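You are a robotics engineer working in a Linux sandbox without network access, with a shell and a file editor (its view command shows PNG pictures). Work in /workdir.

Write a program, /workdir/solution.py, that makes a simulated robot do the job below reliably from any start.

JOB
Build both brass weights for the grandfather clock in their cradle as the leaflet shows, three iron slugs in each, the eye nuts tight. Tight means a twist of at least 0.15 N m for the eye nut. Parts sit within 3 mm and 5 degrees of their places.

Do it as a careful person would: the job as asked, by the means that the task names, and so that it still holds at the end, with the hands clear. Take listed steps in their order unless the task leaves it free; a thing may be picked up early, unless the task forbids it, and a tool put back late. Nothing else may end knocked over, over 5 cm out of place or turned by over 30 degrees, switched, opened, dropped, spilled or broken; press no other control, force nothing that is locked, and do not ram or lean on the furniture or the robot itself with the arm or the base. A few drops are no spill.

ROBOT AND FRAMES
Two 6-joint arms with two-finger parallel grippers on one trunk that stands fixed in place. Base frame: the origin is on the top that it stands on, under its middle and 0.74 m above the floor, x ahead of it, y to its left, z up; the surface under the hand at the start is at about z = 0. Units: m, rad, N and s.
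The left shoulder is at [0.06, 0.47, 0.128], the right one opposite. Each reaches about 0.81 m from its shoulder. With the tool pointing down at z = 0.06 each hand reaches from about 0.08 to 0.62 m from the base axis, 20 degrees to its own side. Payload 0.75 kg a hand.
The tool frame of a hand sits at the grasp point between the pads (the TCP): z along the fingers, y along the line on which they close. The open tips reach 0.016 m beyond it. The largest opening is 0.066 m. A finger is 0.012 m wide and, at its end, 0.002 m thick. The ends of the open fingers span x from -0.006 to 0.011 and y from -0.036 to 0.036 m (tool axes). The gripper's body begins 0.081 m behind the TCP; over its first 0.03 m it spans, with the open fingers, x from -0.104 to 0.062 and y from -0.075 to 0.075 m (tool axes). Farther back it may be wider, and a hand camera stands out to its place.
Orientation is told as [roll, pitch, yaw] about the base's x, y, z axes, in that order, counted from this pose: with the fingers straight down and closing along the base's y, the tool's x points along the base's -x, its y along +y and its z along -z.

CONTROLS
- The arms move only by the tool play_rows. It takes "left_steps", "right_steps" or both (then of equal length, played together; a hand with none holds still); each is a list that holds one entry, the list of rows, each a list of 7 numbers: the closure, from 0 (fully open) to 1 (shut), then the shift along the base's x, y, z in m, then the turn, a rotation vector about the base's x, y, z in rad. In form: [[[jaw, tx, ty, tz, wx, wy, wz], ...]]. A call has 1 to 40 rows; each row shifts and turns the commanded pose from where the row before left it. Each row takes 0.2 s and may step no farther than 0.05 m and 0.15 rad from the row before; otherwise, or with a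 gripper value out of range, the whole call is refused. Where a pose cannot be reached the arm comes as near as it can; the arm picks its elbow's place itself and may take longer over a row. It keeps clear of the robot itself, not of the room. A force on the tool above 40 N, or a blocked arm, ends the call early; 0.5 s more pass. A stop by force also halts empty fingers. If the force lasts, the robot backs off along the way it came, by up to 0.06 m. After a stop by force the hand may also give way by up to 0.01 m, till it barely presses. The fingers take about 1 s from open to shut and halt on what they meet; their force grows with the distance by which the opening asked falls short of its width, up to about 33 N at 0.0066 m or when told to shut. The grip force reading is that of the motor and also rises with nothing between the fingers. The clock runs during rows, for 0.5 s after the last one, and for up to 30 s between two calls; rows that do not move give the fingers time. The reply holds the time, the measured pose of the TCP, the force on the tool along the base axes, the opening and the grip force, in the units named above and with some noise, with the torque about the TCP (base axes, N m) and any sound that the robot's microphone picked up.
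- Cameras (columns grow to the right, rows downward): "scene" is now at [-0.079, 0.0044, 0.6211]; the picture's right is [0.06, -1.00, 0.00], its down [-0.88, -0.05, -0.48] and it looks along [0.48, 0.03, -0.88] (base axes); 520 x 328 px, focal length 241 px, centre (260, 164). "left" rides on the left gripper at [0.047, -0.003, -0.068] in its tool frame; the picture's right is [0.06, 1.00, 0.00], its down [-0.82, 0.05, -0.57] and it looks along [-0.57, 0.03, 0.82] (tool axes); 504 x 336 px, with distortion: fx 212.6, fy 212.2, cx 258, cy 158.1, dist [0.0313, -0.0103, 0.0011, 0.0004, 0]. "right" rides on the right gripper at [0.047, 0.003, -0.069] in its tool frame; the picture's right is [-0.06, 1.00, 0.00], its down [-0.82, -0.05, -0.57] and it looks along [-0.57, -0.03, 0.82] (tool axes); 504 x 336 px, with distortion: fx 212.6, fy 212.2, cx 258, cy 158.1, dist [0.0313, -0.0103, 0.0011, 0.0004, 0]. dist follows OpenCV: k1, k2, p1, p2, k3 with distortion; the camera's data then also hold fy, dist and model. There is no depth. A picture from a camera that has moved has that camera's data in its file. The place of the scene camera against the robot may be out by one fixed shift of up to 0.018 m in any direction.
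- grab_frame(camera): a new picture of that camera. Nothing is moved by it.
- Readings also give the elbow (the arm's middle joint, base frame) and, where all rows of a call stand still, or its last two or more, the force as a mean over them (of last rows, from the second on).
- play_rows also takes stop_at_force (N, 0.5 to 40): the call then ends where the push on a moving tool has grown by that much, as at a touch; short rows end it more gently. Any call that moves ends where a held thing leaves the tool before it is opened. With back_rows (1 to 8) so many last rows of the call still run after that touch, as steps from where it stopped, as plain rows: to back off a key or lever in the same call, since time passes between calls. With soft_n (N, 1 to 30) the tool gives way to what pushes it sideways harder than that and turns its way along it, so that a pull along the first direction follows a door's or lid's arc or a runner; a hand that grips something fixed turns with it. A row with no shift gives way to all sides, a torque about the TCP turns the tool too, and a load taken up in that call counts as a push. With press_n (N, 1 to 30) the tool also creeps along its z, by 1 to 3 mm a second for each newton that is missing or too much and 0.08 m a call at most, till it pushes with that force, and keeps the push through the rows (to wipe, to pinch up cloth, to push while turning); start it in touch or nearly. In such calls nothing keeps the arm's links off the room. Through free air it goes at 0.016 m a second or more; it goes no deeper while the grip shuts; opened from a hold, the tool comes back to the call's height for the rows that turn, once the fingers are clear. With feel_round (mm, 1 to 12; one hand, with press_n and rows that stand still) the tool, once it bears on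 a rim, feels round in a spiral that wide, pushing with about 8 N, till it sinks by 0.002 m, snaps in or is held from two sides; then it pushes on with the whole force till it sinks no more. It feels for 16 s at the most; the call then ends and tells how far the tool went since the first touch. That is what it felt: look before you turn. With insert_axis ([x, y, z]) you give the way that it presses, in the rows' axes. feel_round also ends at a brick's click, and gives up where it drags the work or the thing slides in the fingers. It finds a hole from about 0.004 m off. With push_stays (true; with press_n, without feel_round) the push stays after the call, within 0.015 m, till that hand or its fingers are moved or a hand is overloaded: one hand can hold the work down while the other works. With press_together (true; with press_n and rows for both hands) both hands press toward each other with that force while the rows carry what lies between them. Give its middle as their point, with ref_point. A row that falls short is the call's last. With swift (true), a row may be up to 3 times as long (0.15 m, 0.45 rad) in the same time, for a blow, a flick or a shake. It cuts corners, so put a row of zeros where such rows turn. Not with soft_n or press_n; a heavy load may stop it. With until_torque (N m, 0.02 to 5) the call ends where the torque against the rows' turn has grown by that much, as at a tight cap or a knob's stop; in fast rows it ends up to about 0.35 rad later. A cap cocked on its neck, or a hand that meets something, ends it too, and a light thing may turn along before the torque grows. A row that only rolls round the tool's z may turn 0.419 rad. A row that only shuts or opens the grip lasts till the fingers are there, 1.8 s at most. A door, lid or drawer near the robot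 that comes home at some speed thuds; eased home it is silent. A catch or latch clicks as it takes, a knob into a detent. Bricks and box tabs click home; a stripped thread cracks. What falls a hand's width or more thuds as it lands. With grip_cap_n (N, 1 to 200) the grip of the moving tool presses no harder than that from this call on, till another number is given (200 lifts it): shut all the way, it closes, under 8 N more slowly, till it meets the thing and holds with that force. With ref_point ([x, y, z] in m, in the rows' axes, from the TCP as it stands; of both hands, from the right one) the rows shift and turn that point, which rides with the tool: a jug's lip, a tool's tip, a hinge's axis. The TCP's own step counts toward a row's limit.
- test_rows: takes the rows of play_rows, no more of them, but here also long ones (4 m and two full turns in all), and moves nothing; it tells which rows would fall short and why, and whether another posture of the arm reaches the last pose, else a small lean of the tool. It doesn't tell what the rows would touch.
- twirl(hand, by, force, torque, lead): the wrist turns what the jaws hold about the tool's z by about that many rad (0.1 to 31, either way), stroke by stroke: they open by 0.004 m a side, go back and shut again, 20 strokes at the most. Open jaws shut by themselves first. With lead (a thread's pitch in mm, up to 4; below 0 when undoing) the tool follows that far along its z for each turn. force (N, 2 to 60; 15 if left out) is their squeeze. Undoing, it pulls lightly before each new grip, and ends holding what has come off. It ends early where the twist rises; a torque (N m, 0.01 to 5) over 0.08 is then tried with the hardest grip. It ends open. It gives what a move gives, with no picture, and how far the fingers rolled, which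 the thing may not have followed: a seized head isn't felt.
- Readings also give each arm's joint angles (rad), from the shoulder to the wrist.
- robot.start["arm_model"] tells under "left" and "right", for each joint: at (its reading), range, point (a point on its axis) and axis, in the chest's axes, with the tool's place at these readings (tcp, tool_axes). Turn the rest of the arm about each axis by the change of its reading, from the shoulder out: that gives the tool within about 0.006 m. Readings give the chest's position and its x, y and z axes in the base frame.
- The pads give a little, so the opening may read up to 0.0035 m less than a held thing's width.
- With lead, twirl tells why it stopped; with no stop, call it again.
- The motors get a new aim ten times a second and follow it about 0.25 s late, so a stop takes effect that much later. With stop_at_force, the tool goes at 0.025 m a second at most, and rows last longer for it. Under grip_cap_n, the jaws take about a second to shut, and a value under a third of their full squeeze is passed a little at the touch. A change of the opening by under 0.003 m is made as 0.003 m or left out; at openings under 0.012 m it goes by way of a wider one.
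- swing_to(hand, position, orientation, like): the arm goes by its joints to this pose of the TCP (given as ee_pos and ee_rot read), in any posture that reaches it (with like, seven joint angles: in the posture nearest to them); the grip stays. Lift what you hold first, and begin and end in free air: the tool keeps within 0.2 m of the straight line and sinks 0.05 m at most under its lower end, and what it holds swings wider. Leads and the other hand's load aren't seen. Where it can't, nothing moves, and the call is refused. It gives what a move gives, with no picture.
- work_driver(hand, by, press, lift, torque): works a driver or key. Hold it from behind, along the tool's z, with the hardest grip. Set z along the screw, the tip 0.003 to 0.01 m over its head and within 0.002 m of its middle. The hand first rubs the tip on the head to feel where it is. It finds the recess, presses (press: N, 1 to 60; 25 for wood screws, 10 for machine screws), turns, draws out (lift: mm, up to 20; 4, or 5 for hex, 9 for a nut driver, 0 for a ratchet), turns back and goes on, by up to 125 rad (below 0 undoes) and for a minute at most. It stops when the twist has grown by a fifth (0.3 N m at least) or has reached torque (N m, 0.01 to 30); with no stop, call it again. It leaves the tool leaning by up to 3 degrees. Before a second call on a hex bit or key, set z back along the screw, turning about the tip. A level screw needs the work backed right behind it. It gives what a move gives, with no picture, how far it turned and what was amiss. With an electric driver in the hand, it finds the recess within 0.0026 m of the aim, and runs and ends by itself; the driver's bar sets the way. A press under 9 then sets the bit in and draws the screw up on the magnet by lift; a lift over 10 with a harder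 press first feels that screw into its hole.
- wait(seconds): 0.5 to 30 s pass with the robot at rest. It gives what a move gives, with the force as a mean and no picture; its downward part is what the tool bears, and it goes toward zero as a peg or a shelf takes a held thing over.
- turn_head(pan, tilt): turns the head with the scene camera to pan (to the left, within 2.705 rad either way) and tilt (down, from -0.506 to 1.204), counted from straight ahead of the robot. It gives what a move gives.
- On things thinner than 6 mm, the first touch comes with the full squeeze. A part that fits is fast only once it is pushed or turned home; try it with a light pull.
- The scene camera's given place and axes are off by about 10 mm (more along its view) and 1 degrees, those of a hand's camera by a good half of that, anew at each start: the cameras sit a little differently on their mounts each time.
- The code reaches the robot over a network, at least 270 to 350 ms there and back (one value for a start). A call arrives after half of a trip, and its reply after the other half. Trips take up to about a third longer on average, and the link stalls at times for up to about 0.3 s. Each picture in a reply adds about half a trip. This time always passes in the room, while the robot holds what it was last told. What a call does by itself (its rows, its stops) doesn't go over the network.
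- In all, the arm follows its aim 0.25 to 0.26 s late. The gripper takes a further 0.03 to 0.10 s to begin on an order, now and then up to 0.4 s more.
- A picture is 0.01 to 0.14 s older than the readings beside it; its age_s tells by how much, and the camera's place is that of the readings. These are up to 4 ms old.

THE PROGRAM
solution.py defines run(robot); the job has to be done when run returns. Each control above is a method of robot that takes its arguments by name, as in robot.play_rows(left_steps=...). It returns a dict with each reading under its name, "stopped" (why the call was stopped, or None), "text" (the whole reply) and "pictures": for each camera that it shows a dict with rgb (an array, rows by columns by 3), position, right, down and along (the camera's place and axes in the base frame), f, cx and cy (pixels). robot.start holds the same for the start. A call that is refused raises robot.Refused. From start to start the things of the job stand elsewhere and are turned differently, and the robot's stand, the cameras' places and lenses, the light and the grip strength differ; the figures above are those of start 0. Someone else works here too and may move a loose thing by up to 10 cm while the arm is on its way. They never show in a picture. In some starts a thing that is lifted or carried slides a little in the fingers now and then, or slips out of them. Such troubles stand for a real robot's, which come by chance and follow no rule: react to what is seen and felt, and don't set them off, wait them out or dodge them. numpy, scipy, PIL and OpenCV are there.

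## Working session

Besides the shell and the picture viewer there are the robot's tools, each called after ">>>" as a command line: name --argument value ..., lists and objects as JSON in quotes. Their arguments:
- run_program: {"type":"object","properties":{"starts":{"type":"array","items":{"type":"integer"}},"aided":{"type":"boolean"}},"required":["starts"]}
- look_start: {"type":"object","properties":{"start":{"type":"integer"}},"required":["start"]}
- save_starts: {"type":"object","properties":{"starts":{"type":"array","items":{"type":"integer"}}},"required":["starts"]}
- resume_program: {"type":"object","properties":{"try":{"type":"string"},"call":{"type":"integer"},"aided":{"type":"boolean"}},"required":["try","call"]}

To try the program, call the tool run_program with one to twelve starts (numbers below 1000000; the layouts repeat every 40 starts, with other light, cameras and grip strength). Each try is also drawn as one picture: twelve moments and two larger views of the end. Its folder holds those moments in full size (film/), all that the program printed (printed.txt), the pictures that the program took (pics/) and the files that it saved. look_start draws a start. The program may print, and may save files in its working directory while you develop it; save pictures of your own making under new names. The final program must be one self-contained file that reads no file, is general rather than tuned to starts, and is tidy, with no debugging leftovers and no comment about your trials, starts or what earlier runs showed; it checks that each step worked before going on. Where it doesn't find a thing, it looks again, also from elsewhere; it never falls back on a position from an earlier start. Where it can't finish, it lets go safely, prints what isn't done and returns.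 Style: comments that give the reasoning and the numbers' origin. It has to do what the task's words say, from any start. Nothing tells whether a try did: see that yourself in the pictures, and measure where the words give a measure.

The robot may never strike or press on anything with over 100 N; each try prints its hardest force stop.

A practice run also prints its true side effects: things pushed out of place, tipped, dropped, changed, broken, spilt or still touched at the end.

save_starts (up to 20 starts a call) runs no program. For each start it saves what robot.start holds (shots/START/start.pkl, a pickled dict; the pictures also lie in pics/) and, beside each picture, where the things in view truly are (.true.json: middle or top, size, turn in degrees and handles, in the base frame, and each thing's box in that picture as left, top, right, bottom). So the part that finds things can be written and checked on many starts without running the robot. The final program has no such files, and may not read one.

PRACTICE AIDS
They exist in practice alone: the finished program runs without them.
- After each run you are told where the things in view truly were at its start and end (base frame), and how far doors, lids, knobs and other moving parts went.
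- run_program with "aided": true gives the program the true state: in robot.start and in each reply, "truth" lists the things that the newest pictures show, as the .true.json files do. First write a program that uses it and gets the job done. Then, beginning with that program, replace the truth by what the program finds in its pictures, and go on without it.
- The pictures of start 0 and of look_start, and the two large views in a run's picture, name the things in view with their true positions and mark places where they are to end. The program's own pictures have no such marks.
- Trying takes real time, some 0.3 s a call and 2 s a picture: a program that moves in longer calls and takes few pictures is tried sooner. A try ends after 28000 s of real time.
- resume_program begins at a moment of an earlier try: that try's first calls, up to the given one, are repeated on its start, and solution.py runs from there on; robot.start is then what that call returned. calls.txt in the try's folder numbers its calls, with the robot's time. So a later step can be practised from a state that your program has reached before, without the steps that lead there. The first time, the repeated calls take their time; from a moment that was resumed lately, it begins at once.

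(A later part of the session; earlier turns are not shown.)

```bash
cd /workdir; cat dev/hooks.py | head -120; cat dev/ev_survey.py; grep -v "^ *$" runs/036_start66/diag.txt | head -70 | cut -c1-220
```

```text
# ---- dev only
import pickle, time, traceback, sys
np.set_printoptions(precision=4, suppress=True, linewidth=220)
DIAG = open('diag.txt', 'w')
class Recorder:
    def __init__(s, robot):
        s.robot, s.start, s.Refused = robot, robot.start, robot.Refused
        s.last = robot.start; s.n = 0; s.pics = []; s.truth = robot.start.get('truth'); s.tag = ''; s.events = []; s.checks = {}; s.moves = []; s.extra = {}
    def __getattr__(s, name):
        def call(**kw):
            r = getattr(s.robot, name)(**kw); s.n += 1
            if r.get('truth') is not None: s.truth = r['truth']
            if name == 'grab_frame':
                P = dict(r['pictures'][kw['camera']]); P['png'] = cv2.imencode('.png', P.pop('rgb'))[1]
                s.pics.append(dict(side=kw['camera'], P=P, call=s.n, tag=s.tag, truth=r.get('truth')))
            else:
                s.last = r
                if r.get('stopped'): diag('STOP', r['stopped'][:150])
                t = r.get('text', '')
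                for line in t.split('\n'):
                    if any(w in line for w in ('sound', 'thud', 'click', 'crack', 'short')): diag('TEXT', line[:160])
            return r
        return call
    def save(s):
        st = {k: v for k, v in s.start.items() if k != 'pictures'}
        st['pictures'] = {c: {k: v for k, v in P.items() if k != 'rgb'} for c, P in s.start.get('pictures', {}).items()}
        pickle.dump(dict(start=st, pics=s.pics, events=s.events, checks=s.checks, moves=s.moves, **s.extra), open('log.pkl', 'wb'))
REC = None
def diag(*a): print(REC.n, int(REC.last.get('clock', 0)), *a, file=DIAG, flush=True)
def mm(v): return np.round(np.asarray(v) * 1000, 1).tolist()
_KIND = {'weight spindle': 'spindle', 'iron slug': 'slug', 'brass shell': 'shell', 'brass top': 'top', 'eye nut': 'nut'}
def versus(t, views):
    c = [x for v in views for x in REC.pics[v.number]['truth'] or [] if _KIND.get(x['name']) == t.kind]
    if not c: return ''
    x = min(c[::-1], key=lambda x: norm(np.array(x['centre']) - t.middle))
    return 'err %s tilt %.1f/%s yaw %.1f/%s' % (mm(t.middle - x['centre']), np.degrees(np.arccos(min(1, t.R[2, 2]))), x['tilt'], np.degrees(bearing(t.R[:, 0])), x['yaw'])
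def pack(t): return t and (t.kind, t.p.copy(), t.R.copy(), t.yaw_known)
def unpack(x):
    if not x: return None
    t = Thing(*x[:3]); t.yaw_known = x[3]; return t
def packv(views): return [(v.number, v.screens) for v in views]
def hook(owner, name):
    def deco(f):
        old = getattr(owner, name) if owner else globals()[name]
        def new(*a, **k): return f(old, *a, **k)
        setattr(owner, name, new) if owner else globals().__setitem__(name, new)
    return deco
@hook(Job, 'view')
def _(old, job, arm):
    v = old(job, arm); v.number = len(REC.pics) - 1; return v
@hook(None, 'support')
def _(old, views, t):
    r = old(views, t); fn = sys._getframe(3).f_code.co_name if sys._getframe(2).f_code.co_name == 'new' else sys._getframe(2).f_code.co_name
    if fn in ("measure", "locate", "find_seated"):
        diag('  ', fn, t.kind, mm(t.p), 'sup %.0f %.2f' % r, 'pics', [v.number for v in views], versus(t, views)); REC.events.append((fn, packv(views), pack(t)))
    return r
@hook(Job, 'measure')
def _(old, job, arm, views, references=()):
    before = arm.held.copy(); REC.events.append(('before', packv(views), pack(before.carried_by(*arm.pose())), arm.pose(), [pack(t) for t in references]))
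    r = old(job, arm, views, references)
    diag('   in hand moved', mm(arm.held.middle - before.middle), np.degrees(to_rotvec(arm.held.R @ before.R.T)).round(1), 'refs', [mm(a.along(a.height) - b.along(b.height)) for a, b in zip(r, references)]); return r
@hook(None, 'fit_held')
def _(old, views, *a):
    r = old(views, *a); diag('   measure', r[1].kind, mm(r[1].p), 'share %.2f' % r[0], 'pics', [v.number for v in views], versus(r[1], views)); REC.events.append(('measure', packv(views), pack(r[1]))); return r
@hook(None, 'boss_yaw')
def _(old, views, t):
    REC.events.append(('boss', packv(views), pack(t))); y = old(views, t); u = t.copy(); u.R = u.R @ turn(2, y); diag('   boss', versus(u, views)); return y
@hook(Arm, 'lower')
def _(old, arm, p, R, *a, **k):
    n = REC.n; arm.trace = []; t0 = arm.trailing(); left = old(arm, p, R, *a, **k); e = arm.pose()[0] - p
    diag('   lower', arm.side, 'give %.2f' % (1000 * arm.give()), 'left', mm(left), 'err', mm(e), 'calls', REC.n - n, ' '.join('%.1f:%.1f,%.1f/%.0f' % (*(1000 * (x - p))[[2, 0, 1]], 1000 * (t - t0)) for x, t in arm.trace)); arm.trace = None; return left
@hook(Arm, 'glide')
def _(old, arm, *a, **k):
    old(arm, *a, **k)
    if getattr(arm, 'trace', None) is not None: arm.trace.append((arm.pose()[0], arm.trailing()))
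@hook(Arm, 'play')
def _(old, arm, rows, **k):
    r = old(arm, rows, **k); REC.moves.append((REC.n, arm.side, arm.command.copy(), arm.goal.copy(), arm.q, arm.held and arm.held.kind, arm.jaw, float(arm.reading('opening')), np.r_[arm.reading('ft_force'), arm.reading('wrist_torque')])); return r
@hook(Arm, 'roll')
def _(old, arm, angle, **k):
    r = old(arm, angle, **k); diag('   roll %.2f q6 %.2f twist %.2f open %.4f' % (angle, arm.q[5], arm.twist(), arm.reading('opening')), mm(arm.pose()[0] - arm.pose(arm.goal)[0])); return r
def _tell(name):
    @hook(Job, name)
    def _(old, job, *a):
        diag(name.upper(), *[getattr(x, 'side', None) or (x.kind + str(mm(x.p)) if isinstance(x, Thing) else x if isinstance(x, int) else '') for x in a])
        try: return old(job, *a)
        except Trouble as e: diag('TROUBLE', e); raise
for _n in ("examine", "pick", "put_on", 'relay', 'drag', 'search', 'set_aside', 'tighten', 'recover', 'find_boss'): _tell(_n)
@hook(Job, 'release')
def _(old, job, arm):
    h = arm.held; diag('   release', h.kind, 'finger tilt %.0f' % np.degrees(np.arccos(-h.R[2, 2])), 'open', float(arm.reading('opening')), 'q', arm.q.round(2)); return old(job, arm)
def checkpoint(job):
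    s = job.scene
    REC.checks[REC.n] = dict(fix=[pack(t) for t in s.fixtures], loose=[pack(t) for t in s.loose], steps=list(s.steps), ground=s.ground, top=s.table, slack={i: pack(t) for i, t in job.slack_nuts.items()},
        arms=[dict(held=pack(a.held), table=a.lens.table, free=np.packbits(a.lens.free), **{k: copy.deepcopy(getattr(a, k)) for k in ('errors', 'jaw', 'mount', 'way_out', 'command', 'goal', 'trim', 'sliding', 'trail')},
                   reply={k: v for k, v in a.reply.items() if k not in ('pictures', 'text', 'truth', 'arm_model')}) for a in job.arms])
    diag('CHECKPOINT', s.steps)
for _n in ('advance', 'tighten'):
    @hook(Job, _n)
    def _(old, job, *a): checkpoint(job); return old(job, *a)
def restore(robot, C):
    job = Job.__new__(Job); job.robot = robot; job.arms = []
    for side, d in zip(('left', 'right'), C['arms']):
        a = Arm.__new__(Arm); a.robot, a.side, a.shoulder = robot, side, np.array([0.06, 0.47 if side == 'left' else -0.47, 0.128])
        for k in ('errors', 'jaw', 'mount', 'way_out', 'command', 'goal', 'trim', 'sliding', 'reply'): setattr(a, k, d[k])
        a.trail = d.get('trail', [PARK]); a.held = unpack(d['held']); a.lens = Lens.__new__(Lens); a.lens.table = d['table']; a.lens.free = np.unpackbits(d['free'])[:336 * 504].reshape(336, 504) > 0; job.arms.append(a)
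    job.arms[0].other, job.arms[1].other = job.arms[::-1]
    job.scene = Scene([unpack(t) for t in C['fix']], [unpack(t) for t in C['loose']], C.get('top', np.ones(GRID.shape[:2], bool))); job.scene.ground = C['ground']
    for i in (0, 1): job.scene.set_steps(i, C['steps'][i])
    job.slack_nuts = {i: unpack(t) for i, t in C['slack'].items()}; job.last_seen = np.zeros(3); job.setbacks = 0; job.failures = (Trouble, ValueError) + ((robot.Refused,) if robot else ())
    return job
@hook(Job, 'survey')
def _(old, job):
    old(job); s = job.scene; T = [x for e in REC.pics for x in e['truth'] or []]
    diag('SURVEY', len(s.loose), 'missing', s.missing(), 'cradle', mm(s.cradle.p), 'cpu %.0f' % time.process_time())
    if T: diag('   errs', [(t.kind, mm(min((t.middle - x['centre'] for x in T if _KIND.get(x['name']) == t.kind), key=norm, default=0))) for t in s.loose])
RESUME = None
_run = run
exec(open('dev/load.py').read())
def work_errors(arms,E0,E1,G):
    rng=np.random.default_rng(0); out={}
    for s,a in arms.items():
        m=1 if s=='left' else -1; d=[]
        while len(d)<60:
            p=np.array([rng.uniform(.15,.45),m*rng.uniform(-.15,.45),rng.choice([0.03,0.2])]); a.errors=E0[s]; q=a.joints(p,attitude(bearing(p-a.shoulder)+rng.uniform(-1,1),rad(rng.uniform(0,55))))
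            if range_left(q)<0: continue
            a.errors=E1[s]; d.append(G(a.pose(q-E0[s][:6]+E1[s][:6])[0])-p)
        out[s]=np.array(d)*1000
    return out
def gauge(A,B):
    A,B=np.array(A)[:,:2],np.array(B)[:,:2]; a,b=A.mean(0),B.mean(0); H=(A-a).T@(B-b); R=turn(2,np.arctan2(H[0,1]-H[1,0],H[0,0]+H[1,1]))
    return lambda p:R@(p-np.r_[a,0])+np.r_[b,0]
if __name__=='__main__':
  for d in sys.argv[1:]:
    L,arms=load(d); V=views_of(L,arms,len(SURVEY)*2 if 'SURVEY' in globals() and '026' not in d else 24); t0=time.process_time()
    sc=align_landmarks(V,list(arms.values())); F=find_fixtures(V); t1=time.process_time(); P=find_parts(V,F); t2=time.process_time(); n0=len(P)
    calibrate(V,F,P); t3=time.process_time(); F=find_fixtures(V); P=find_parts(V,F); calibrate(V,F,P)
    E1={s:a.errors.copy() for s,a in arms.items()}; sup=[round(float(support(V,p)[1]),2) for p in P]
    T=[true_thing(t) for t in truths(L['pics'][:len(V)])]
    pairs=[(min(T,key=lambda t:norm(t.middle-p.middle)),p) for p in P+F[1:]]
    G=gauge(*zip(*[(p.middle,t.middle) for t,p in pairs if t.kind==p.kind and t.kind in('slug','shell','top')]))
    true_calibration(L,arms,V,False); E0={s:a.errors.copy() for s,a in arms.items()}; W=work_errors(arms,E0,E1,G)
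    print(d,'lm %.2f t %.1f %.1f %.1f'%(sc,t1-t0,t2-t1,t3-t2),'n',n0,len(P),'of',sum(t.kind in WEIGHT for t in T),'minsup',min(sup),'gauge',(G(F[0].p)-F[0].p).round(4),{s[0]:(w.mean(0).round(1).tolist(),w.std(0).round(1).tolist()) for s,w in W.items()})
    for (t,p),su in zip(pairs,sup+[0,0]):
        e=(G(p.middle)-t.middle)*1000; ang=np.degrees(np.arccos(np.clip(t.R[:,2]@p.R[:,2] if t.kind in WEIGHT else abs(t.R[:,0]@p.R[:,0]),-1,1)))
        if t.kind!=p.kind or norm(e)>1.5 or ang>4: print('     ',p.kind,t.kind,p.p.round(3),e.round(1),ang.round(1),su)
    for t in T:
        if not any(t is a for a,_ in pairs): print('      MISSED',t.kind,t.p)
54 117 SURVEY 14 missing [] cradle [333.1, 75.2, 0.0] cpu 101
54 117    errs [('shell', [0.6, -4.4, -0.0]), ('shell', [-1.9, -9.2, -0.0]), ('spindle', [2.8, -6.7, 0.5]), ('spindle', [7.7, -8.9, 0.5]), ('top', [-1.1, -6.2, -0.2]), ('top', [1.1, -2.3, -0.3]), ('nut', [0.3, -7.9, 0.3]
54 117 CHECKPOINT [0, 0]
54 117 PICK left spindle[623.7, 358.1, -0.0] 
56 151    locate spindle [621.1, 357.9, -0.0] sup 122 0.85 pics [24] err [5.1, -9.1, 0.5] tilt 0.0/0 yaw 10.8/53.0
68 170    lower left give 2.71 left -0.2 err [-0.4, 0.3, -0.2] calls 7 84.8:0.2,1.4/5 62.2:0.2,0.5/3 43.0:0.1,-0.0/3 22.4:-0.7,-0.2/3 5.2:0.4,0.2/3 1.0:0.1,0.5/1 -0.2:-0.4,0.3/2
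70 174 PUT_ON left 1
70 174 FIND_BOSS left 1
80 201    measure spindle [329.5, 136.2, 169.7] share 0.77 pics [26, 27, 28, 29, 30] err [1.2, -4.2, 0.2] tilt 0.5/1 yaw -10.0/31.0
80 201    in hand moved [-1.2, -0.3, -1.1] [-0.   0.3 -0. ] refs []
80 201    boss err [1.2, -4.2, 0.2] tilt 0.5/1 yaw 28.0/31.0
87 227    measure spindle [332.8, 137.9, 114.0] share 0.88 pics [31, 32, 33] err [2.1, -3.5, -0.5] tilt 0.3/0 yaw -0.8/2.0
87 227    in hand moved [0.6, -0.2, 0.1] [ 0.  -0.1 -0. ] refs [[-0.5, -0.4, 0.3]]
99 246    lower left give 1.72 left 14.2 err [-0.6, -0.4, 13.9] calls 9 19.3:-0.5,-1.2/0 17.2:-0.5,-1.4/1 14.4:-1.3,-0.9/0 14.1:-1.3,-1.1/3 14.0:-0.6,-1.2/5 14.2:-0.7,-1.8/8 14.2:-0.3,-2.1/10 14.2:0.1,-2.4/13
111 261    lower left give 1.75 left 13.8 err [-0.1, 0.8, 13.3] calls 9 19.2:-1.1,0.0/0 16.8:-1.0,-0.5/0 13.8:-0.9,-0.5/-0 13.7:0.2,-1.5/2 13.6:0.5,-1.9/5 13.9:1.0,-1.9/7 13.9:1.2,-2.0/10 13.8:0.8,-1.6/12
126 279    lower left give 1.68 left 13.5 err [0.4, 1.8, 13.2] calls 10 20.9:-1.2,-1.7/2 18.4:-2.3,-0.3/2 14.5:-0.7,-0.0/1 13.4:0.5,0.0/2 13.4:1.1,-0.5/4 13.4:1.1,-0.5/7 13.4:1.2,-0.8/9 13.4:1.2,-0.8/12 13.5:1.3,-1.1/14
139 296    lower left give 1.77 left 13.2 err [-1.0, 2.9, 12.8] calls 9 17.6:-0.2,-0.2/-1 15.0:-0.6,0.1/-1 13.5:0.1,-0.5/-0 13.5:0.7,-1.4/2 13.5:1.2,-1.9/4 13.4:1.2,-1.8/7 13.4:1.3,-1.7/9 13.2:1.7,-1.2/12
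156 317    lower left give 1.65 left 11.9 err [-0.8, 3.5, 10.9] calls 12 19.5:-0.0,0.2/1 19.4:-1.2,0.1/3 18.0:-0.4,-0.6/4 15.7:-0.7,-0.3/4 12.5:-1.4,-1.8/4 12.3:0.1,-2.1/6 12.2:0.6,-2.0/8 11.9:0.4,-0.8/11 11.9:0.2,-0.5/1
156 317 TROUBLE the spindle stuck 12 mm above its place
156 317 RECOVER
157 319 CHECKPOINT [0, 0]
157 319 PUT_ON left 1
157 319 FIND_BOSS left 1
167 340    measure spindle [325.5, 109.4, 173.3] share 0.91 pics [34, 35, 36, 37, 38] err [3.0, -4.8, 1.2] tilt 18.8/19 yaw -29.1/-29.0
167 340    in hand moved [-0.5, 0.4, -1.6] [ -0.  -18.9  -0.1] refs []
167 340    boss err [3.0, -4.8, 1.2] tilt 18.8/19 yaw 58.6/-29.0
174 362    measure spindle [332.2, 137.1, 117.1] share 0.87 pics [39, 40, 41] err [3.1, -8.2, 0.5] tilt 2.9/0 yaw 89.1/0.0
174 362    in hand moved [-3.0, 0.0, 1.6] [-0.1  2.6 -0. ] refs [[-0.4, 0.5, 0.6]]
187 382    lower left give 1.66 left 1.1 err [-0.0, -1.5, 1.0] calls 12 18.4:0.4,0.3/-1 16.9:0.3,-0.4/0 13.8:0.4,0.2/-0 11.5:0.5,0.3/0 9.1:0.7,0.2/0 6.3:0.6,0.2/-0 3.6:-0.0,-0.1/-0 1.8:-0.7,-0.4/0 1.4:-0.5,-1.1/2 1.1:0.4
187 382    release spindle finger tilt 24 open 0.005 q [-0.78  0.11  1.92 -0.32  0.78  0.77]
192 387    find_seated spindle [333.6, 135.4, 10.6] sup 161 0.90 pics [42, 43] err [3.1, -3.6, 1.1] tilt 0.7/0 yaw 0.0/0.0
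192 387 CHECKPOINT [0, 1]
192 387 PICK left spindle[473.8, 94.3, 0.0] 
195 396    locate spindle [473.7, 93.3, -0.2] sup 157 0.89 pics [44] err [2.7, -7.7, 0.3] tilt 0.0/0 yaw -5.2/42.0
206 416    lower left give 2.49 left 0.2 err [-0.3, 0.5, 0.2] calls 7 81.6:0.2,0.2/0 61.0:0.7,1.3/-0 41.4:-0.1,2.6/0 20.8:1.2,1.3/-0 5.4:0.5,0.5/-0 2.1:0.2,0.4/-1 0.2:-0.3,0.5/-0
208 419 PUT_ON left 0
208 419 FIND_BOSS left 0
218 445    measure spindle [330.0, 17.3, 170.3] share 0.78 pics [46, 47, 48, 49, 50] err [0.7, -3.8, 0.8] tilt 0.5/0 yaw -60.1/-13.0
218 445    in hand moved [-0.6, 0.5, -1.1] [ 0.2  0.1 -0.2] refs []
218 445    boss err [0.7, -3.8, 0.8] tilt 0.5/0 yaw -14.1/-13.0
225 465    measure spindle [329.5, 18.2, 116.5] share 0.86 pics [51, 52, 53] err [0.1, -4.2, 1.0] tilt 1.0/0 yaw -0.5/1.0
225 465    in hand moved [-0.2, -0.9, -1.8] [-0.2  0.6  0. ] refs [[2.2, 3.6, -0.8]]
239 487    lower left give 2.47 left 14.8 err [-0.5, -0.2, 14.7] calls 9 21.8:0.1,-1.4/3 18.7:-0.9,-0.1/3 15.0:-0.6,-0.4/1 14.8:-0.3,-0.7/4 14.7:-0.2,-1.3/6 14.7:0.3,-1.5/9 14.8:0.7,-0.9/11 14.8:0.8,-1.1/14
254 505    lower left give 2.41 left 14.6 err [-0.6, 0.4, 14.3] calls 10 23.0:0.9,-0.4/4 20.1:-0.8,0.3/5 15.5:-0.2,-0.3/3 14.9:0.3,0.5/5 14.5:-0.0,-0.3/7 14.6:0.2,-1.2/10 14.7:1.3,-1.6/12 14.6:1.0,-1.8/15 14.6:0.2,-1.9/1
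266 520    lower left give 2.51 left 14.6 err [-0.3, -0.2, 14.1] calls 10 21.9:1.4,1.1/3 19.8:1.7,0.8/4 15.6:1.6,2.0/2 14.3:1.5,0.2/3 14.3:1.2,-0.1/6 14.6:1.4,-0.5/9 14.5:1.2,-0.4/11 14.5:1.2,-0.6/13 14.6:0.8,-2.1/16
278 535    lower left give 2.36 left 14.2 err [-1.0, 2.2, 14.1] calls 9 20.3:-0.1,-0.9/1 17.9:0.3,0.5/2 14.6:0.4,0.5/1 14.6:0.5,0.5/3 14.4:1.6,-0.8/6 14.4:2.2,-1.1/8 14.3:2.0,-1.2/10 14.2:1.2,-0.9/13
293 554    lower left give 2.51 left 13.9 err [-2.0, 2.6, 12.7] calls 10 21.5:1.9,-0.6/3 17.7:0.9,0.4/1 15.1:-1.3,0.2/1 13.7:-2.2,-1.2/2 14.0:-0.6,-2.6/5 14.0:-0.5,-2.7/8 13.8:0.2,-2.1/10 13.8:0.3,-1.9/12 13.9:0.7,-1.2/1
293 554 TROUBLE the spindle stuck 14 mm above its place
293 554 RECOVER
295 557 CHECKPOINT [0, 1]
295 557 PUT_ON left 0
295 557 FIND_BOSS left 0
305 577    measure spindle [347.2, -0.3, 173.8] share 0.86 pics [54, 55, 56, 57, 58] err [0.7, -5.1, -0.0] tilt 15.8/16 yaw 1.4/0.0
305 577    in hand moved [0.4, 0.2, -0.2] [ -0.3 -15.8  -0.4] refs []
305 577    boss err [0.7, -5.1, -0.0] tilt 15.8/16 yaw 85.2/0.0
312 598    measure spindle [330.3, 16.5, 119.2] share 0.88 pics [59, 60, 61] err [0.4, -5.1, 1.7] tilt 0.4/0 yaw 89.5/2.0
312 598    in hand moved [0.2, -0.2, -1.8] [-0.2 -0.  -0. ] refs [[2.7, 1.8, -0.0]]
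325 618    lower left give 2.31 left 15.3 err [-2.0, 2.6, 14.8] calls 10 22.5:1.0,-1.4/4 17.8:0.3,-0.4/2 16.8:0.3,0.1/4 15.4:0.8,-0.1/5 15.3:1.9,-1.0/7 15.3:2.0,-1.3/10 15.4:2.0,-1.5/12 15.4:1.9,-1.4/15 15.3:0.8,-0.9/17
337 633    lower left give 2.29 left 15.0 err [-1.0, 2.5, 14.7] calls 8 17.5:-0.5,-0.1/2 15.0:-1.0,0.3/2 15.0:-0.8,0.2/5 15.2:-0.4,-1.1/7 15.2:0.0,-1.1/10 15.2:0.1,-1.0/12 15.0:0.6,-1.3/15
351 651    lower left give 2.32 left 17.3 err [-2.9, 2.0, 16.8] calls 9 23.9:0.6,-1.6/5 19.3:-0.1,-0.9/5 17.4:-0.6,-0.6/6 17.4:0.2,-1.8/8 17.3:1.1,-3.4/11 17.5:1.0,-2.8/13 17.3:-0.4,-0.9/16 17.3:-0.6,-0.9/18
359 661    lower left give 2.28 left 17.2 err [-1.7, 2.3, 16.7] calls 6 17.1:-0.0,-0.3/3 17.0:-0.1,-0.3/5 17.3:0.4,-1.3/8 17.3:0.9,-1.4/10 17.2:1.2,-1.3/13
370 675    lower left give 2.34 left 17.0 err [-0.6, 1.4, 16.6] calls 9 23.4:0.8,-0.9/4 19.9:0.8,0.6/5 17.0:0.8,1.2/5 17.1:0.9,0.7/7 17.0:1.9,-0.6/10 17.1:2.2,-1.9/13 17.0:2.1,-2.1/15 17.0:1.6,-1.5/17
370 675 TROUBLE the spindle stuck 17 mm above its place
370 675 RECOVER
372 678 CHECKPOINT [0, 1]
372 678 PUT_ON left 0
372 678 FIND_BOSS left 0
383 704    measure spindle [337.2, 9.6, 158.8] share 0.89 pics [62, 63, 64, 65, 66] err [0.9, -5.5, -0.0] tilt 5.2/5 yaw 79.9/-7.0
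383 704    in hand moved [2.6, 0.1, 7.1] [-0.3 -5.4  0. ] refs []
383 704    boss err [0.9, -5.5, 1.0] tilt 5.2/5 yaw 81.9/-7.0
```

```bash
cd /workdir; cat dev/load.py; cat dev/ev_held2.py | head -50; cat src/40_view.py | sed -n 60,180p; cat /tmp/pm1.txt
```

```text
import sys,glob,pickle,time
for f in sorted(glob.glob('/workdir/src/*.py')): exec(compile(open(f).read(),f,'exec'))
np.set_printoptions(precision=4,suppress=True,linewidth=220)
class Fake:
    def __init__(s,start): s.start=start
    def swing_to(s,**kw): return s.start
def load(d):
    L=pickle.load(open(d+'/log.pkl','rb')); rob=Fake(L['start']); arms={s:Arm(rob,s) for s in('left','right')}
    for e in L['pics']:
        e['P']['rgb']=cv2.imdecode(e['P']['png'],1); a=arms[e['side']]
        eye,axes=camera_pose(e['P']); R=axes@a.mount[1].T; e['read']=inverse(eye-R@a.mount[0]-a.shoulder,R); e['arm']=a
    return L,arms
def truths(pics):
    T=[]
    for e in pics:
        for t in e['truth'] or []:
            if not any(o['name']==t['name'] and norm(np.array(o['centre'])-t['centre'])<0.005 for o in T): T.append(t)
    return T
KIND={'weight spindle':'spindle','iron slug':'slug','brass shell':'shell','brass top':'top','eye nut':'nut'}
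def tile(ims,cols,name,scale=1):
    h=max(m.shape[0] for m in ims); w=max(m.shape[1] for m in ims); W=np.zeros(((len(ims)+cols-1)//cols*h,cols*w,3),np.uint8)
    for i,m in enumerate(ims): W[i//cols*h:i//cols*h+m.shape[0],i%cols*w:i%cols*w+m.shape[1]]=m if m.ndim==3 else m[...,None]
    cv2.imwrite('/workdir/pics/'+name+'.png',cv2.resize(W[...,::-1],None,fx=scale,fy=scale,interpolation=cv2.INTER_AREA if scale<1 else cv2.INTER_CUBIC))
def views_of(L,arms,n=24):
    for s,a in arms.items(): a.lens=Lens([e['P'] for e in L['pics'][:n] if e['side']==s])
    return [View(e['arm'],e['P'],e['read']) for e in L['pics'][:n]]
def true_thing(t):
    k=KIND.get(t['name']) or {'parts board':'board','leaflet':'leaflet'}[t['name']]; c=np.array(t['centre']); y=rad(t['yaw'])
    if k in('board','leaflet'): return Thing(k,c*[1,1,0],turn(2,y+np.pi/2))
    R=turn(2,y)@turn(0,rad(t['tilt']))
    if k=='nut': R=R@turn(2,np.pi/2)
    th=Thing(k,c,R); th.p=c-R[:,2]*th.height/2
    if t['tilt']==0 and abs(th.p[2])<0.002: th.p[2]=0
    return th
def draw(v,things,s=1,reach=0):
    m=cv2.resize(v.rgb,None,fx=s,fy=s,interpolation=cv2.INTER_CUBIC)
    for t in things:
        for mat,X,n in v.outline(t):
            uv=v.project(X)
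            if reach: d,w=v.edges(mat,X,n,reach)
            for i,u in enumerate(uv):
                cv2.circle(m,tuple(np.int32(((u+.5)*s-.5)*16)),8,(255,0,255),-1,cv2.LINE_AA,4)
                if reach and w[i]>0.3: cv2.circle(m,tuple(np.int32(((u+n[i]*d[i]+.5)*s-.5)*16)),8,(0,255,255),-1,cv2.LINE_AA,4)
    return m[::-1,::-1].copy()
def classes(v):
    M=v.maps; m=np.zeros(v.rgb.shape)
    for k,c in (('table',(0,.45,0)),('brass',(1,1,0)),('wood',(.8,.2,0)),('iron',(.3,.4,1))): m+=M[k][...,None]*np.array(c)
    m[M['free']==0]=70
    return np.clip(m,0,255).astype(np.uint8)[::-1,::-1].copy()
def true_calibration(L,arms,V,rough=True):
    if rough: align_landmarks(V,list(arms.values()))
    T=[true_thing(t) for t in truths(L['pics'][:len(V)])]; T=[t for t in T if t.kind in('slug','shell','top') or t.kind=='spindle' and t.upright]
    P=[t.p.copy() for t in T]
    fit(V,T,(9,7,5,4),spread=np.array([.01,.01,0,0,0,0]),calibrate=True)
    for r in ((6,4),(3,),(2,2)):
        for t,p in zip(T,P): t.p=p.copy()
        fit(V,T,r,spread=np.array([.0002,.0002,0,0,0,0]),calibrate=True)
    return T
def unpack(x):
    if not x: return None
    t=Thing(*x[:3]); t.yaw_known=x[3]; return t
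def open_run(d,like=None):
    d=d if d.startswith('runs') else 'runs/'+d
    L=pickle.load(open(d+'/log.pkl','rb')); C=L['checks'][min(L['checks'])]; arms={}
    for side,c in zip(('left','right'),C['arms']):
        a=Arm.__new__(Arm); a.side=side; a.shoulder=np.array([.06,.47 if side=='left' else -.47,.128]); a.errors=c['errors']; a.mount=c['mount']; a.reply=c['reply']; a.held=None; a.jaw=0
        a.lens=Lens.__new__(Lens); a.lens.table=c['table']; a.lens.free=np.unpackbits(c['free'])[:336*504].reshape(336,504)>0; arms[side]=a
    arms['left'].other,arms['right'].other=arms['right'],arms['left']
    def view(n,screens=None):
        e=L['pics'][n]; P=dict(e['P']); P['rgb']=cv2.imdecode(P['png'],1); a=arms[e['side']]
        eye,axes=camera_pose(P); R=axes@a.mount[1].T; v=View(a,P,inverse(eye-R@a.mount[0]-a.shoulder,R)); v.number=n; v.truth=e['truth']
        if screens is not None: v.screens=screens
        return v
    L['view']=view; L['views']=lambda pv:[view(*x) for x in pv]; L['arms']=arms
    return L
def true_of(views,t):
    c=[x for v in views for x in v.truth or [] if KIND.get(x['name'])==t.kind]
    return min(c[::-1],key=lambda x:norm(np.array(x['centre'])-t.middle)) if c else None
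def crop(v,things,point,half,s,reach=0,img=None):
    m=draw(v,things,s,reach) if img is None else cv2.resize(img,None,fx=s,fy=s,interpolation=cv2.INTER_NEAREST)
    u=np.nan_to_num(v.project(point[None])[0]); c=((np.array([503,335])-u)*s).astype(int); h=np.array(np.broadcast_to(half,2))*s
    m=np.pad(m,((h[1]*2,)*2,(h[0]*2,)*2,(0,0))); c=np.clip(c,-h,np.array([504,336])*s+h)+2*h
    return m[c[1]-h[1]:c[1]+h[1],c[0]-h[0]:c[0]+h[0]]
def job_at(d,call):
    src=open('/workdir/dev/hooks.py').read(); exec(src[src.index('def restore'):src.index("@hook(Job, 'survey')")],globals())
    L=pickle.load(open('/workdir/runs/'+d+'/log.pkl','rb')); return restore(None,L['checks'][call])
def room_report(job,arm,q):
    c,r=arm.spheres(q,arm.in_tool()); s=job.scene
    for name,sol in [(t.kind,t.solids()) for t in s.things()]+[('mast',MAST),('bases',ARM_BASES),('table',[TABLE])]:
        g=gaps(c,r,sol)
        if g.min()<0.03: print('   ',name,round(g.min(),4),'sphere',g.argmin())
    print('    other',arm_gap(c,r,arm.other,arm.other.q).min().round(3),'own',own_gap(c,r).round(3),'range',range_left(q).round(2),q.round(2))
# ev_held2.py kinds [patch.py] : refit held parts of logged runs; errors against truth
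exec(open('dev/load.py').read())
kinds=sys.argv[1].split(',')
for f in sys.argv[2:]: exec(open(f).read())
rows=[]
for d in sorted(glob.glob('runs/03[235]_*')):
    try: L=open_run(d)
    except Exception: continue
    E=L['events']
    for i,e in enumerate(E):
        if e[0]=='before' and e[2][0] in kinds:
            m=[x for x in E[i+1:] if x[0]=='measure']
            if not m: continue
            m=m[0]; V=L['views'](m[1]); before=unpack(e[2]); p,R=e[3]; refs=[unpack(x) for x in e[4]]
            sh,t,rf=fit_held(V,before.seen_from(p,R),p,R,refs); x=true_of(V,t)
            if not x: continue
            tilt=np.degrees(np.arccos(min(1,t.R[2,2]))); rel=np.full(2,np.nan)
            if len(rf)>1:
                rod=[s for q in L['pics'][m[1][0][0]-6:m[1][-1][0]+1] for s in q['truth'] or [] if s['name']=='weight spindle' and norm(np.array(s['centre'][:2])-rf[-1].p[:2])<0.025 and abs(s['centre'][2]-0.097)<0.003]
                if rod: rel=1000*((t.middle-rf[-1].along(ENTRY[t.kind]))[:2]-(np.array(x['centre'])-rod[-1]['centre'])[:2])
            rows.append((t.kind,d[5:],m[1][0][0],sh,tilt-x['tilt'],norm(rel),x['tilt']))
for k in kinds:
    r=[x for x in rows if x[0]==k]; a=np.array([x[3:] for x in r])
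    print(k,len(r),'share %.2f min %.2f'%(a[:,0].mean(),a[:,0].min()),'tilt err 50/90/max',np.percentile(abs(a[:,1]),[50,90,100]).round(1),'rel xy',np.nanpercentile(a[:,2],[50,90,100]).round(1))
    print('   bad:',['%s/%d sh%.2f t%.0f(%d) r%.1f'%(*x[1:5],x[6],x[5]) for x in r if abs(x[4])>2.6 or x[5]>2.2])
        # highlights are pale or white.
        shine = ramp(light, 1.0, 1.4) * ramp(a, -0.08, -0.2)
        brass = ramp(b + 0.4 * a + 0.15 * shine, 0.1, 0.3)
        brass = np.maximum(brass, shine * cv2.morphologyEx(brass, cv2.MORPH_CLOSE, np.ones((5, 5))))
        # A slug's flank takes on the table's green, but at half the light of
        # the shadow beside it.
        dark = ramp(light, 0.54, 0.4)
        grey = ramp(a + b, -0.12, -0.26) * ramp(light, 1.35, 1.05)
        looks = {"table": table * (1 - dark), "brass": brass, "hole": dark, "face": grey, "free": 1.0,
                 "wood": ramp(a, -0.34, -0.42) * (1 - brass) * ramp(light, 0.25, 0.4),
                 "iron": np.maximum(grey, dark * ramp(b, 0.25, 0.12)) * ramp(a, -0.38, -0.28)}
        self.maps = {name: (255 * value * arm.lens.free).astype(np.uint8) for name, value in looks.items()}

    def looks(self, material, uv):
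        return sample(self.maps[material], uv) / np.float32(255)

    def project(self, points):
        local = (points - self.eye) @ self.axes
        x, y = (local[..., i] / np.maximum(local[..., 2], 1e-6) for i in (0, 1))
        r2 = x * x + y * y
        r2 = np.where(r2 < 2.8, r2, np.nan)  # beyond the picture's corners
        k1, k2, p1, p2, k3 = self.distortion
        radial = 1 + r2 * (k1 + r2 * (k2 + r2 * k3))
        return self.centre + self.focal * np.stack(
            [x * radial + 2 * p1 * x * y + p2 * (r2 + 2 * x * x),
             y * radial + 2 * p2 * x * y + p1 * (r2 + 2 * y * y)], -1)

    def rays(self, uv):
        """Directions in the camera's own axes."""
        flat = cv2.undistortPoints(((uv - self.centre) / self.focal).reshape(-1, 1, 2),
                                   np.eye(3), self.distortion)[:, 0]
        return unit(np.c_[flat, np.ones(len(flat))])

    def shows(self, point, reach=0.75):
        return norm(point - self.eye) < reach and self.looks("free", self.project(point[None]))[0] > 0.5

    def unscreened(self, points):
        sight, centres = points - self.eye, self.screens[:, :3] - self.eye
        share = np.clip(sight @ centres.T / (sight**2).sum(1, keepdims=True), 0, 1)
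        return (norm(share[..., None] * sight[:, None] - centres, axis=-1) > self.screens[:, 3]).all(1)

    def sensitivity(self):
        """How the camera shifts and turns with each of the arm's errors (6 x 17)."""
        eye, axes = self.arm.camera(self.read)
        poses = [self.arm.camera(self.read, self.arm.errors + 1e-5 * row)
                 for row in np.eye(len(ERROR_SPREAD))]
        return np.array([np.r_[e - eye, to_rotvec(R @ axes.T)] for e, R in poses]).T / 1e-5

    def outline(self, thing):
        """For each material of a thing: points on its outline in this view,
        three pixels apart, and the outward normals there in the picture."""
        hulls = []
        for material, corners in thing.pieces():
            local = (corners - self.eye) @ self.axes
            hidden = material in MARKS and unit(self.eye - corners[0]) @ thing.R[:, 2] < 0.25
            if local[:, 2].min() > 0.01 and not hidden:
                flat = self.focal * local[:, :2] / local[:, 2:]
                loop = cv2.convexHull(flat.astype(np.float32), returnPoints=False)[:, 0]
                loop = np.r_[loop, loop[0]]
                side = np.diff(flat[loop], axis=0)
                hulls.append((material, corners[loop], flat[loop[:-1]], side,
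                              unit(side[:, ::-1] * [1, -1])))
        outlines = []
        for hull in hulls:
            material, corners, flat, side, normals = hull
            length = np.r_[0, np.cumsum(norm(side, axis=1))]
            place = np.interp(np.arange(0.5, length[-1], max(3, length[-1] / 150)),
                              length, np.arange(len(length)))
            i, share = place.astype(int), (place % 1)[:, None]
            keep = np.ones(len(i), bool)
            for other in hulls:
                if other is not hull and other[0] == material:
                    offsets = (flat[i] + share * side[i])[:, None] - other[2]
                    keep &= (offsets * other[4]).sum(-1).max(1) > 1.5
            points = corners[i] + share * (corners[i + 1] - corners[i])
            keep &= (self.looks("free", self.project(points)) > 0.99) & self.unscreened(points)
            if keep.any():
                outlines.append((material, points[keep], normals[i][keep]))
        return outlines

    def pixels(self, length, points):
        """How long something at these points appears in the picture."""
        return length * self.focal[0] / ((points - self.eye) @ self.axes[:, 2])

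    def steps(self, uv, normals):
        """The change of colour over two pixels, along lines of pixel places half
        a pixel apart. The result lacks four places at each end."""
        along = (normals[:, ::-1] * [1, -1])[:, None]
        profile = sum(sample(self.rgb, uv + k * along).astype(np.float32) for k in (-1, 0, 1)) / 3
        return norm(profile[:, 6:-2] - profile[:, 2:-6], axis=2) / self.level

    def edges(self, material, points, normals, reach):
        """Search along each normal for the step from this material to another.
        Gives how far out it lies in pixels, and its strength from 0 to 1."""
        out = np.arange(-reach - 2, reach + 2.1, 0.5)
        uv = self.project(points)[:, None] + normals[:, None] * out[:, None]
        step = self.steps(uv, normals)
        if material == "steel":  # the rod only mirrors the room, but its two edges come as a pair
            across = self.pixels(WIDTH["spindle"], points)[:, None] * normals
            step, fitting = np.sqrt(step * self.steps(uv - across[:, None], normals)), 1.0
        else:
            alike = self.looks(material, uv)
            fitting = ramp(np.maximum(alike[:, :-8], alike[:, 2:-6]) - alike[:, 8:], 0.1, 0.5)
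            # High things stand against a room of all colours, so any step may be
            # their edge. But it must be crisp, which their reflections are not.
            if (high := aloft(points)[:, None]).any():
                beside = sum(self.steps(uv + k * normals[:, None], normals) for k in (-2, 2))
                crisp = ramp(step / (beside + 0.015), 0.5, 1.0)
                fitting = (1 - high) * fitting + high * crisp * np.maximum(fitting, 0.75 - 0.4 * alike[:, 8:])
        free = self.looks("free", uv)
        fitting = fitting * free[:, :-8] * free[:, 8:]
        rows = np.arange(len(uv))
        nearness = 1 - 0.3 * (out[4:-4] / reach)**2
        best = np.clip((np.sqrt(step) * fitting * nearness).argmax(1), 1, step.shape[1] - 2)
        for _ in range(2):
            best = np.clip(best + np.argmax([step[rows, best + k] for k in (-1, 0, 1)], 0) - 1,
                           1, step.shape[1] - 2)
        before, peak, after = (step[rows, best + k] for k in (-1, 0, 1))
        shift = np.clip((after - before) / (2 * (2 * peak - before - after) + 1e-6), -1, 1)
        strength = ramp(peak, 0.06, 0.2) * fitting[rows, best] * (peak >= np.maximum(before, after))
        return out[4:-4][best] + 0.5 * shift, strength
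L 4 r slu@0;tilt 8;tilt 0; -> [7, 7]  clock 976 cpu 12 noway 0 worst 0.0123
```

```bash
cd /workdir; cat src/20_shapes.py; ls runs | tail -50 | tr '\n' ' '
```

```text
# -------------------------------------------------------------------- shapes
# Sizes were measured in close pictures. A thing is made of convex pieces, each
# with its material and its corners; the origin is in the middle of its foot.
MARKS = ("hole", "face")  # these pieces have no body, and are only seen from above


def lathe(*rims, corners=40):
    """Corners of a turned piece, from its rims (radius, height)."""
    ring = heading((np.arange(corners) + 0.5) * 2 * np.pi / corners)
    return np.vstack([r * ring + z * UP for r, z in rims])


def block(width, length, low, high, y=0.0):
    return np.array([(i * width / 2, y + j * length / 2, z)
                     for i in (-1, 1) for j in (-1, 1) for z in (low, high)])


SOCKET_OFFSET = 0.06  # each socket from the cradle's middle, along its length
CRADLE_TOP = 0.024
RING_MIDDLE, RING_RADIUS, WIRE_RADIUS = 0.0275, 0.0114, 0.0022
EYE = lathe(*[(RING_RADIUS + WIRE_RADIUS * np.cos(a), WIRE_RADIUS * np.sin(a))
              for a in rad([-75, -38, 0, 38, 75])], corners=28) @ turn(1, np.pi / 2) + RING_MIDDLE * UP
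PIECES = {
    "spindle": [("brass", block(0.014, 0.014, 0, 0.014)),
                ("brass", lathe((0.028, 0.0145), (0.028, 0.019), (0.0262, 0.0225))),
                ("steel", lathe((0.0025, 0.023), (0.0025, 0.175), corners=16))],
    "slug": [("iron", lathe((0.022, 0), (0.024, 0.002), (0.024, 0.04), (0.022, 0.042))),
             ("face", lathe((0.024, 0.04), (0.022, 0.042)))],
    "shell": [("brass", lathe((0.0274, 0), (0.0274, 0.138)))],
    "top": [("brass", lathe((0.024, 0), (0.028, 0.0075), (0.028, 0.013), (0.012, 0.015))),
            ("hole", lathe((0.0033, 0.0155), corners=16))],
    "nut": [("brass", lathe((0.0103, 0), (0.0103, 0.003), (0.007, 0.016))), ("brass", EYE)],
    "cradle": [("wood", block(0.083, 0.229, 0, CRADLE_TOP))]
    + [("hole", block(0.015, 0.015, CRADLE_TOP, CRADLE_TOP, y)) for y in (-SOCKET_OFFSET, SOCKET_OFFSET)],
    "board": [("wood", block(0.072, 0.170, 0, 0.018))],
    "leaflet": [("paper", block(0.193, 0.42, 0, 0.265))],
}
WEIGHT = {"spindle": 1.2, "slug": 5.7, "shell": 1.2, "top": 1.5, "nut": 0.4}  # N
WIDTH = {"spindle": 0.005, "slug": 0.048, "shell": 0.055, "top": 0.056, "nut": 0.02}  # where it is gripped
# The leaflet's steps: what goes on, and how high its foot ends above the table.
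STEPS = [("spindle", 0.010), ("slug", 0.033), ("slug", 0.075), ("slug", 0.117),
         ("shell", 0.029), ("top", 0.161), ("nut", 0.176)]
LAST_STEP = {kind: step for step, (kind, _) in enumerate(STEPS)}
ROD_TIP = 0.185
FULL_OPENING = 0.066
EMPTY = 0.001  # the most that shut fingers read with nothing between them
FINGERTIP = 0.016  # beyond the TCP
PAD_MIDDLE = 0.003  # beside the TCP, along the tool's x


def stack_pieces(steps):
    """What shows of a weight after so many steps. The boss is in its socket,
    the shell hides the slugs, and the eye may face any way."""
    eye = lathe((0.0145, 0.015), (0.0145, 0.048))
    pieces = [(material, (eye if corners is EYE else corners) + height * UP)
              for kind, height in STEPS[:steps] for material, corners in PIECES[kind]
              if material not in MARKS and (kind != "slug" or steps < 5)][1:]
    _, rod = pieces.pop(1)
    covered = max(corners[:, 2].max() for _, corners in pieces)
    return pieces + [("steel", np.maximum(rod, [-1, -1, covered]))] * int(covered < ROD_TIP)


PIECES |= {f"stack {steps}": stack_pieces(steps) for steps in range(1, len(STEPS) + 1)}


class Solid:
    """A box, or a cylinder along its own z, given by its half sizes."""

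    def __init__(self, centre, half, R=np.eye(3), cylinder=False):
        self.centre, self.half = np.array(centre, float), np.array(half, float)
        self.R, self.cylinder = R, cylinder

    def distance(self, points):
        local = np.abs((points - self.centre) @ self.R)
        if self.cylinder:
            local[..., 0] = np.hypot(local[..., 0], local[..., 1])
            local[..., 1] = 0
        over = local - self.half
        x, y, z = over[..., 0], over[..., 1], over[..., 2]
        outside = np.maximum(x, 0)**2 + np.maximum(y, 0)**2 + np.maximum(z, 0)**2
        return np.sqrt(outside) + np.minimum(np.maximum(np.maximum(x, y), z), 0)


def post(x, y, radius, height, R=np.eye(3)):
    return Solid(np.array([x, y, 0]) + R[:, 2] * height / 2, (radius, radius, height / 2), R, True)


TABLE = Solid((0, 0, -0.1), (2, 2, 0.1))
# The camera mast leans back from the origin to the head at (-0.08, 0, 0.62).
MAST = [post(0, 0, 0.055, 0.03), post(0, 0, 0.035, 0.72, turn(1, -0.128))]
# The arms' bases, as test_rows shows them: a wide foot, and the turret on it.
ARM_BASES = [post(0.065, y, r, h) for y in (-0.47, 0.47) for r, h in ((0.105, 0.085), (0.055, 0.19))]


class Thing:
    """Something on the table, with the place and the axes of its foot."""

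    def __init__(self, kind, p, R=np.eye(3)):
        self.kind, self.p, self.R = kind, np.array(p, float), R
        self.yaw_known = False  # of a nut's eye, or of a spindle's square boss, which its disc hides

    @property
    def upright(self):
        return self.R[2, 2] > 0.97

    @property
    def height(self):
        return max(corners[:, 2].max() for _, corners in PIECES[self.kind])

    @property
    def lowest(self):
        return min(corners[:, 2].min() for _, corners in self.pieces())

    @property
    def middle(self):
        return self.along(self.height / 2)

    def along(self, height):
        return self.p + self.R[:, 2] * height

    def pieces(self):
        return [(material, self.p + corners @ self.R.T) for material, corners in PIECES[self.kind]]

    def solids(self):
        solids = []
        for material, corners in PIECES[self.kind]:
            low, high = corners.min(0), corners.max(0)
            if material not in MARKS:
                solids.append(Solid(self.p + self.R @ (low + high) / 2, (high - low) / 2, self.R,
                                    cylinder=len(corners) > 8 and corners is not EYE))
        return solids

    def spheres(self):
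        """Spheres (x, y, z, radius) that cover a part."""
        rows = []
        for solid in self.solids():
            n = int(solid.half[2] / 0.0125) + 1
            for z in solid.half[2] * ((2 * np.arange(n) + 1) / n - 1):
                rows.append([*(solid.centre + self.R[:, 2] * z),
                             np.hypot(solid.half[1], solid.half[2] / n)])
        return np.array(rows)

    def carried_by(self, p, R):
        """A copy, taken from the frame with origin p and axes R into the world."""
        thing = Thing(self.kind, p + R @ self.p, R @ self.R)
        thing.yaw_known = self.yaw_known
        return thing

    def seen_from(self, p, R):
        return self.carried_by(-p @ R, R.T)

    def copy(self):
        return self.carried_by(np.zeros(3), np.eye(3))


def solids_of(things):
    return [solid for thing in things for solid in thing.solids()]


def top_of(things):
    return max([corners[:, 2].max() for thing in things for _, corners in thing.pieces()], default=0.0)


def hand_spheres(opening):
    """Spheres in the tool frame: the wedge-shaped fingers first, then the rail,
    the camera, the finger motor and the wrist."""
    rows = []
    for z in (0.013, 0.006, -0.003, -0.014, -0.028, -0.045, -0.065):
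        r = min(0.003 + 0.18 * (0.016 - z), 0.0135)
        rows += [(PAD_MIDDLE + i * r, j * (opening / 2 + r), z, 1.15 * r)
                 for i in (-1, 1) for j in (-1, 1)]
    rows += [(0, y, -0.092, 0.026) for y in (-0.054, -0.02, 0.02, 0.054)]
    rows += [(0.052, 0, -0.076, 0.013), (0.04, 0, -0.10, 0.02)]
    rows += [(x, y, -0.119, 0.024) for x in (-0.068, -0.091) for y in (-0.012, 0.012)]
    rows += [(0, 0, z, 0.037) for z in (-0.125, -0.16, -0.195)]
    return np.array(rows)


FINGER_SPHERES = 28
HAND_SPHERES = len(hand_spheres(0))


def gaps(centres, radii, solids):
    """Distance of each sphere from the nearest solid, exact up to 0.06 m."""
    best = np.full(centres.shape[:-1], 1.0)
    x, y, z = np.moveaxis(centres, -1, 0).copy()
    for solid in solids:
        box = np.abs(solid.R) @ solid.half + 0.06 + radii.max()
        near = ((np.abs(x - solid.centre[0]) < box[0]) & (np.abs(y - solid.centre[1]) < box[1])
                & (z - solid.centre[2] < box[2]))
        if near.any():
            best[near] = np.minimum(best[near], solid.distance(centres[near]))
    return best - radii
027_start81 027_start83 027_start87 027_start90 028_start81 029_start81 029_start83 029_start87 029_start90 030_start81 031_start87 032_start47 032_start48 032_start51 032_start53 032_start57 032_start73 032_start76 032_start82 033_start116 033_start45 033_start67 033_start72 033_start79 033_start88 033_start89 033_start93 034_start79 035_start107 035_start119 035_start128 035_start129 035_start59 035_start60 035_start74 035_start77 036_start44 036_start46 036_start52 036_start54 036_start55 036_start56 036_start61 036_start62 036_start63 036_start64 036_start65 036_start66 037_start44 038_start44 
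```

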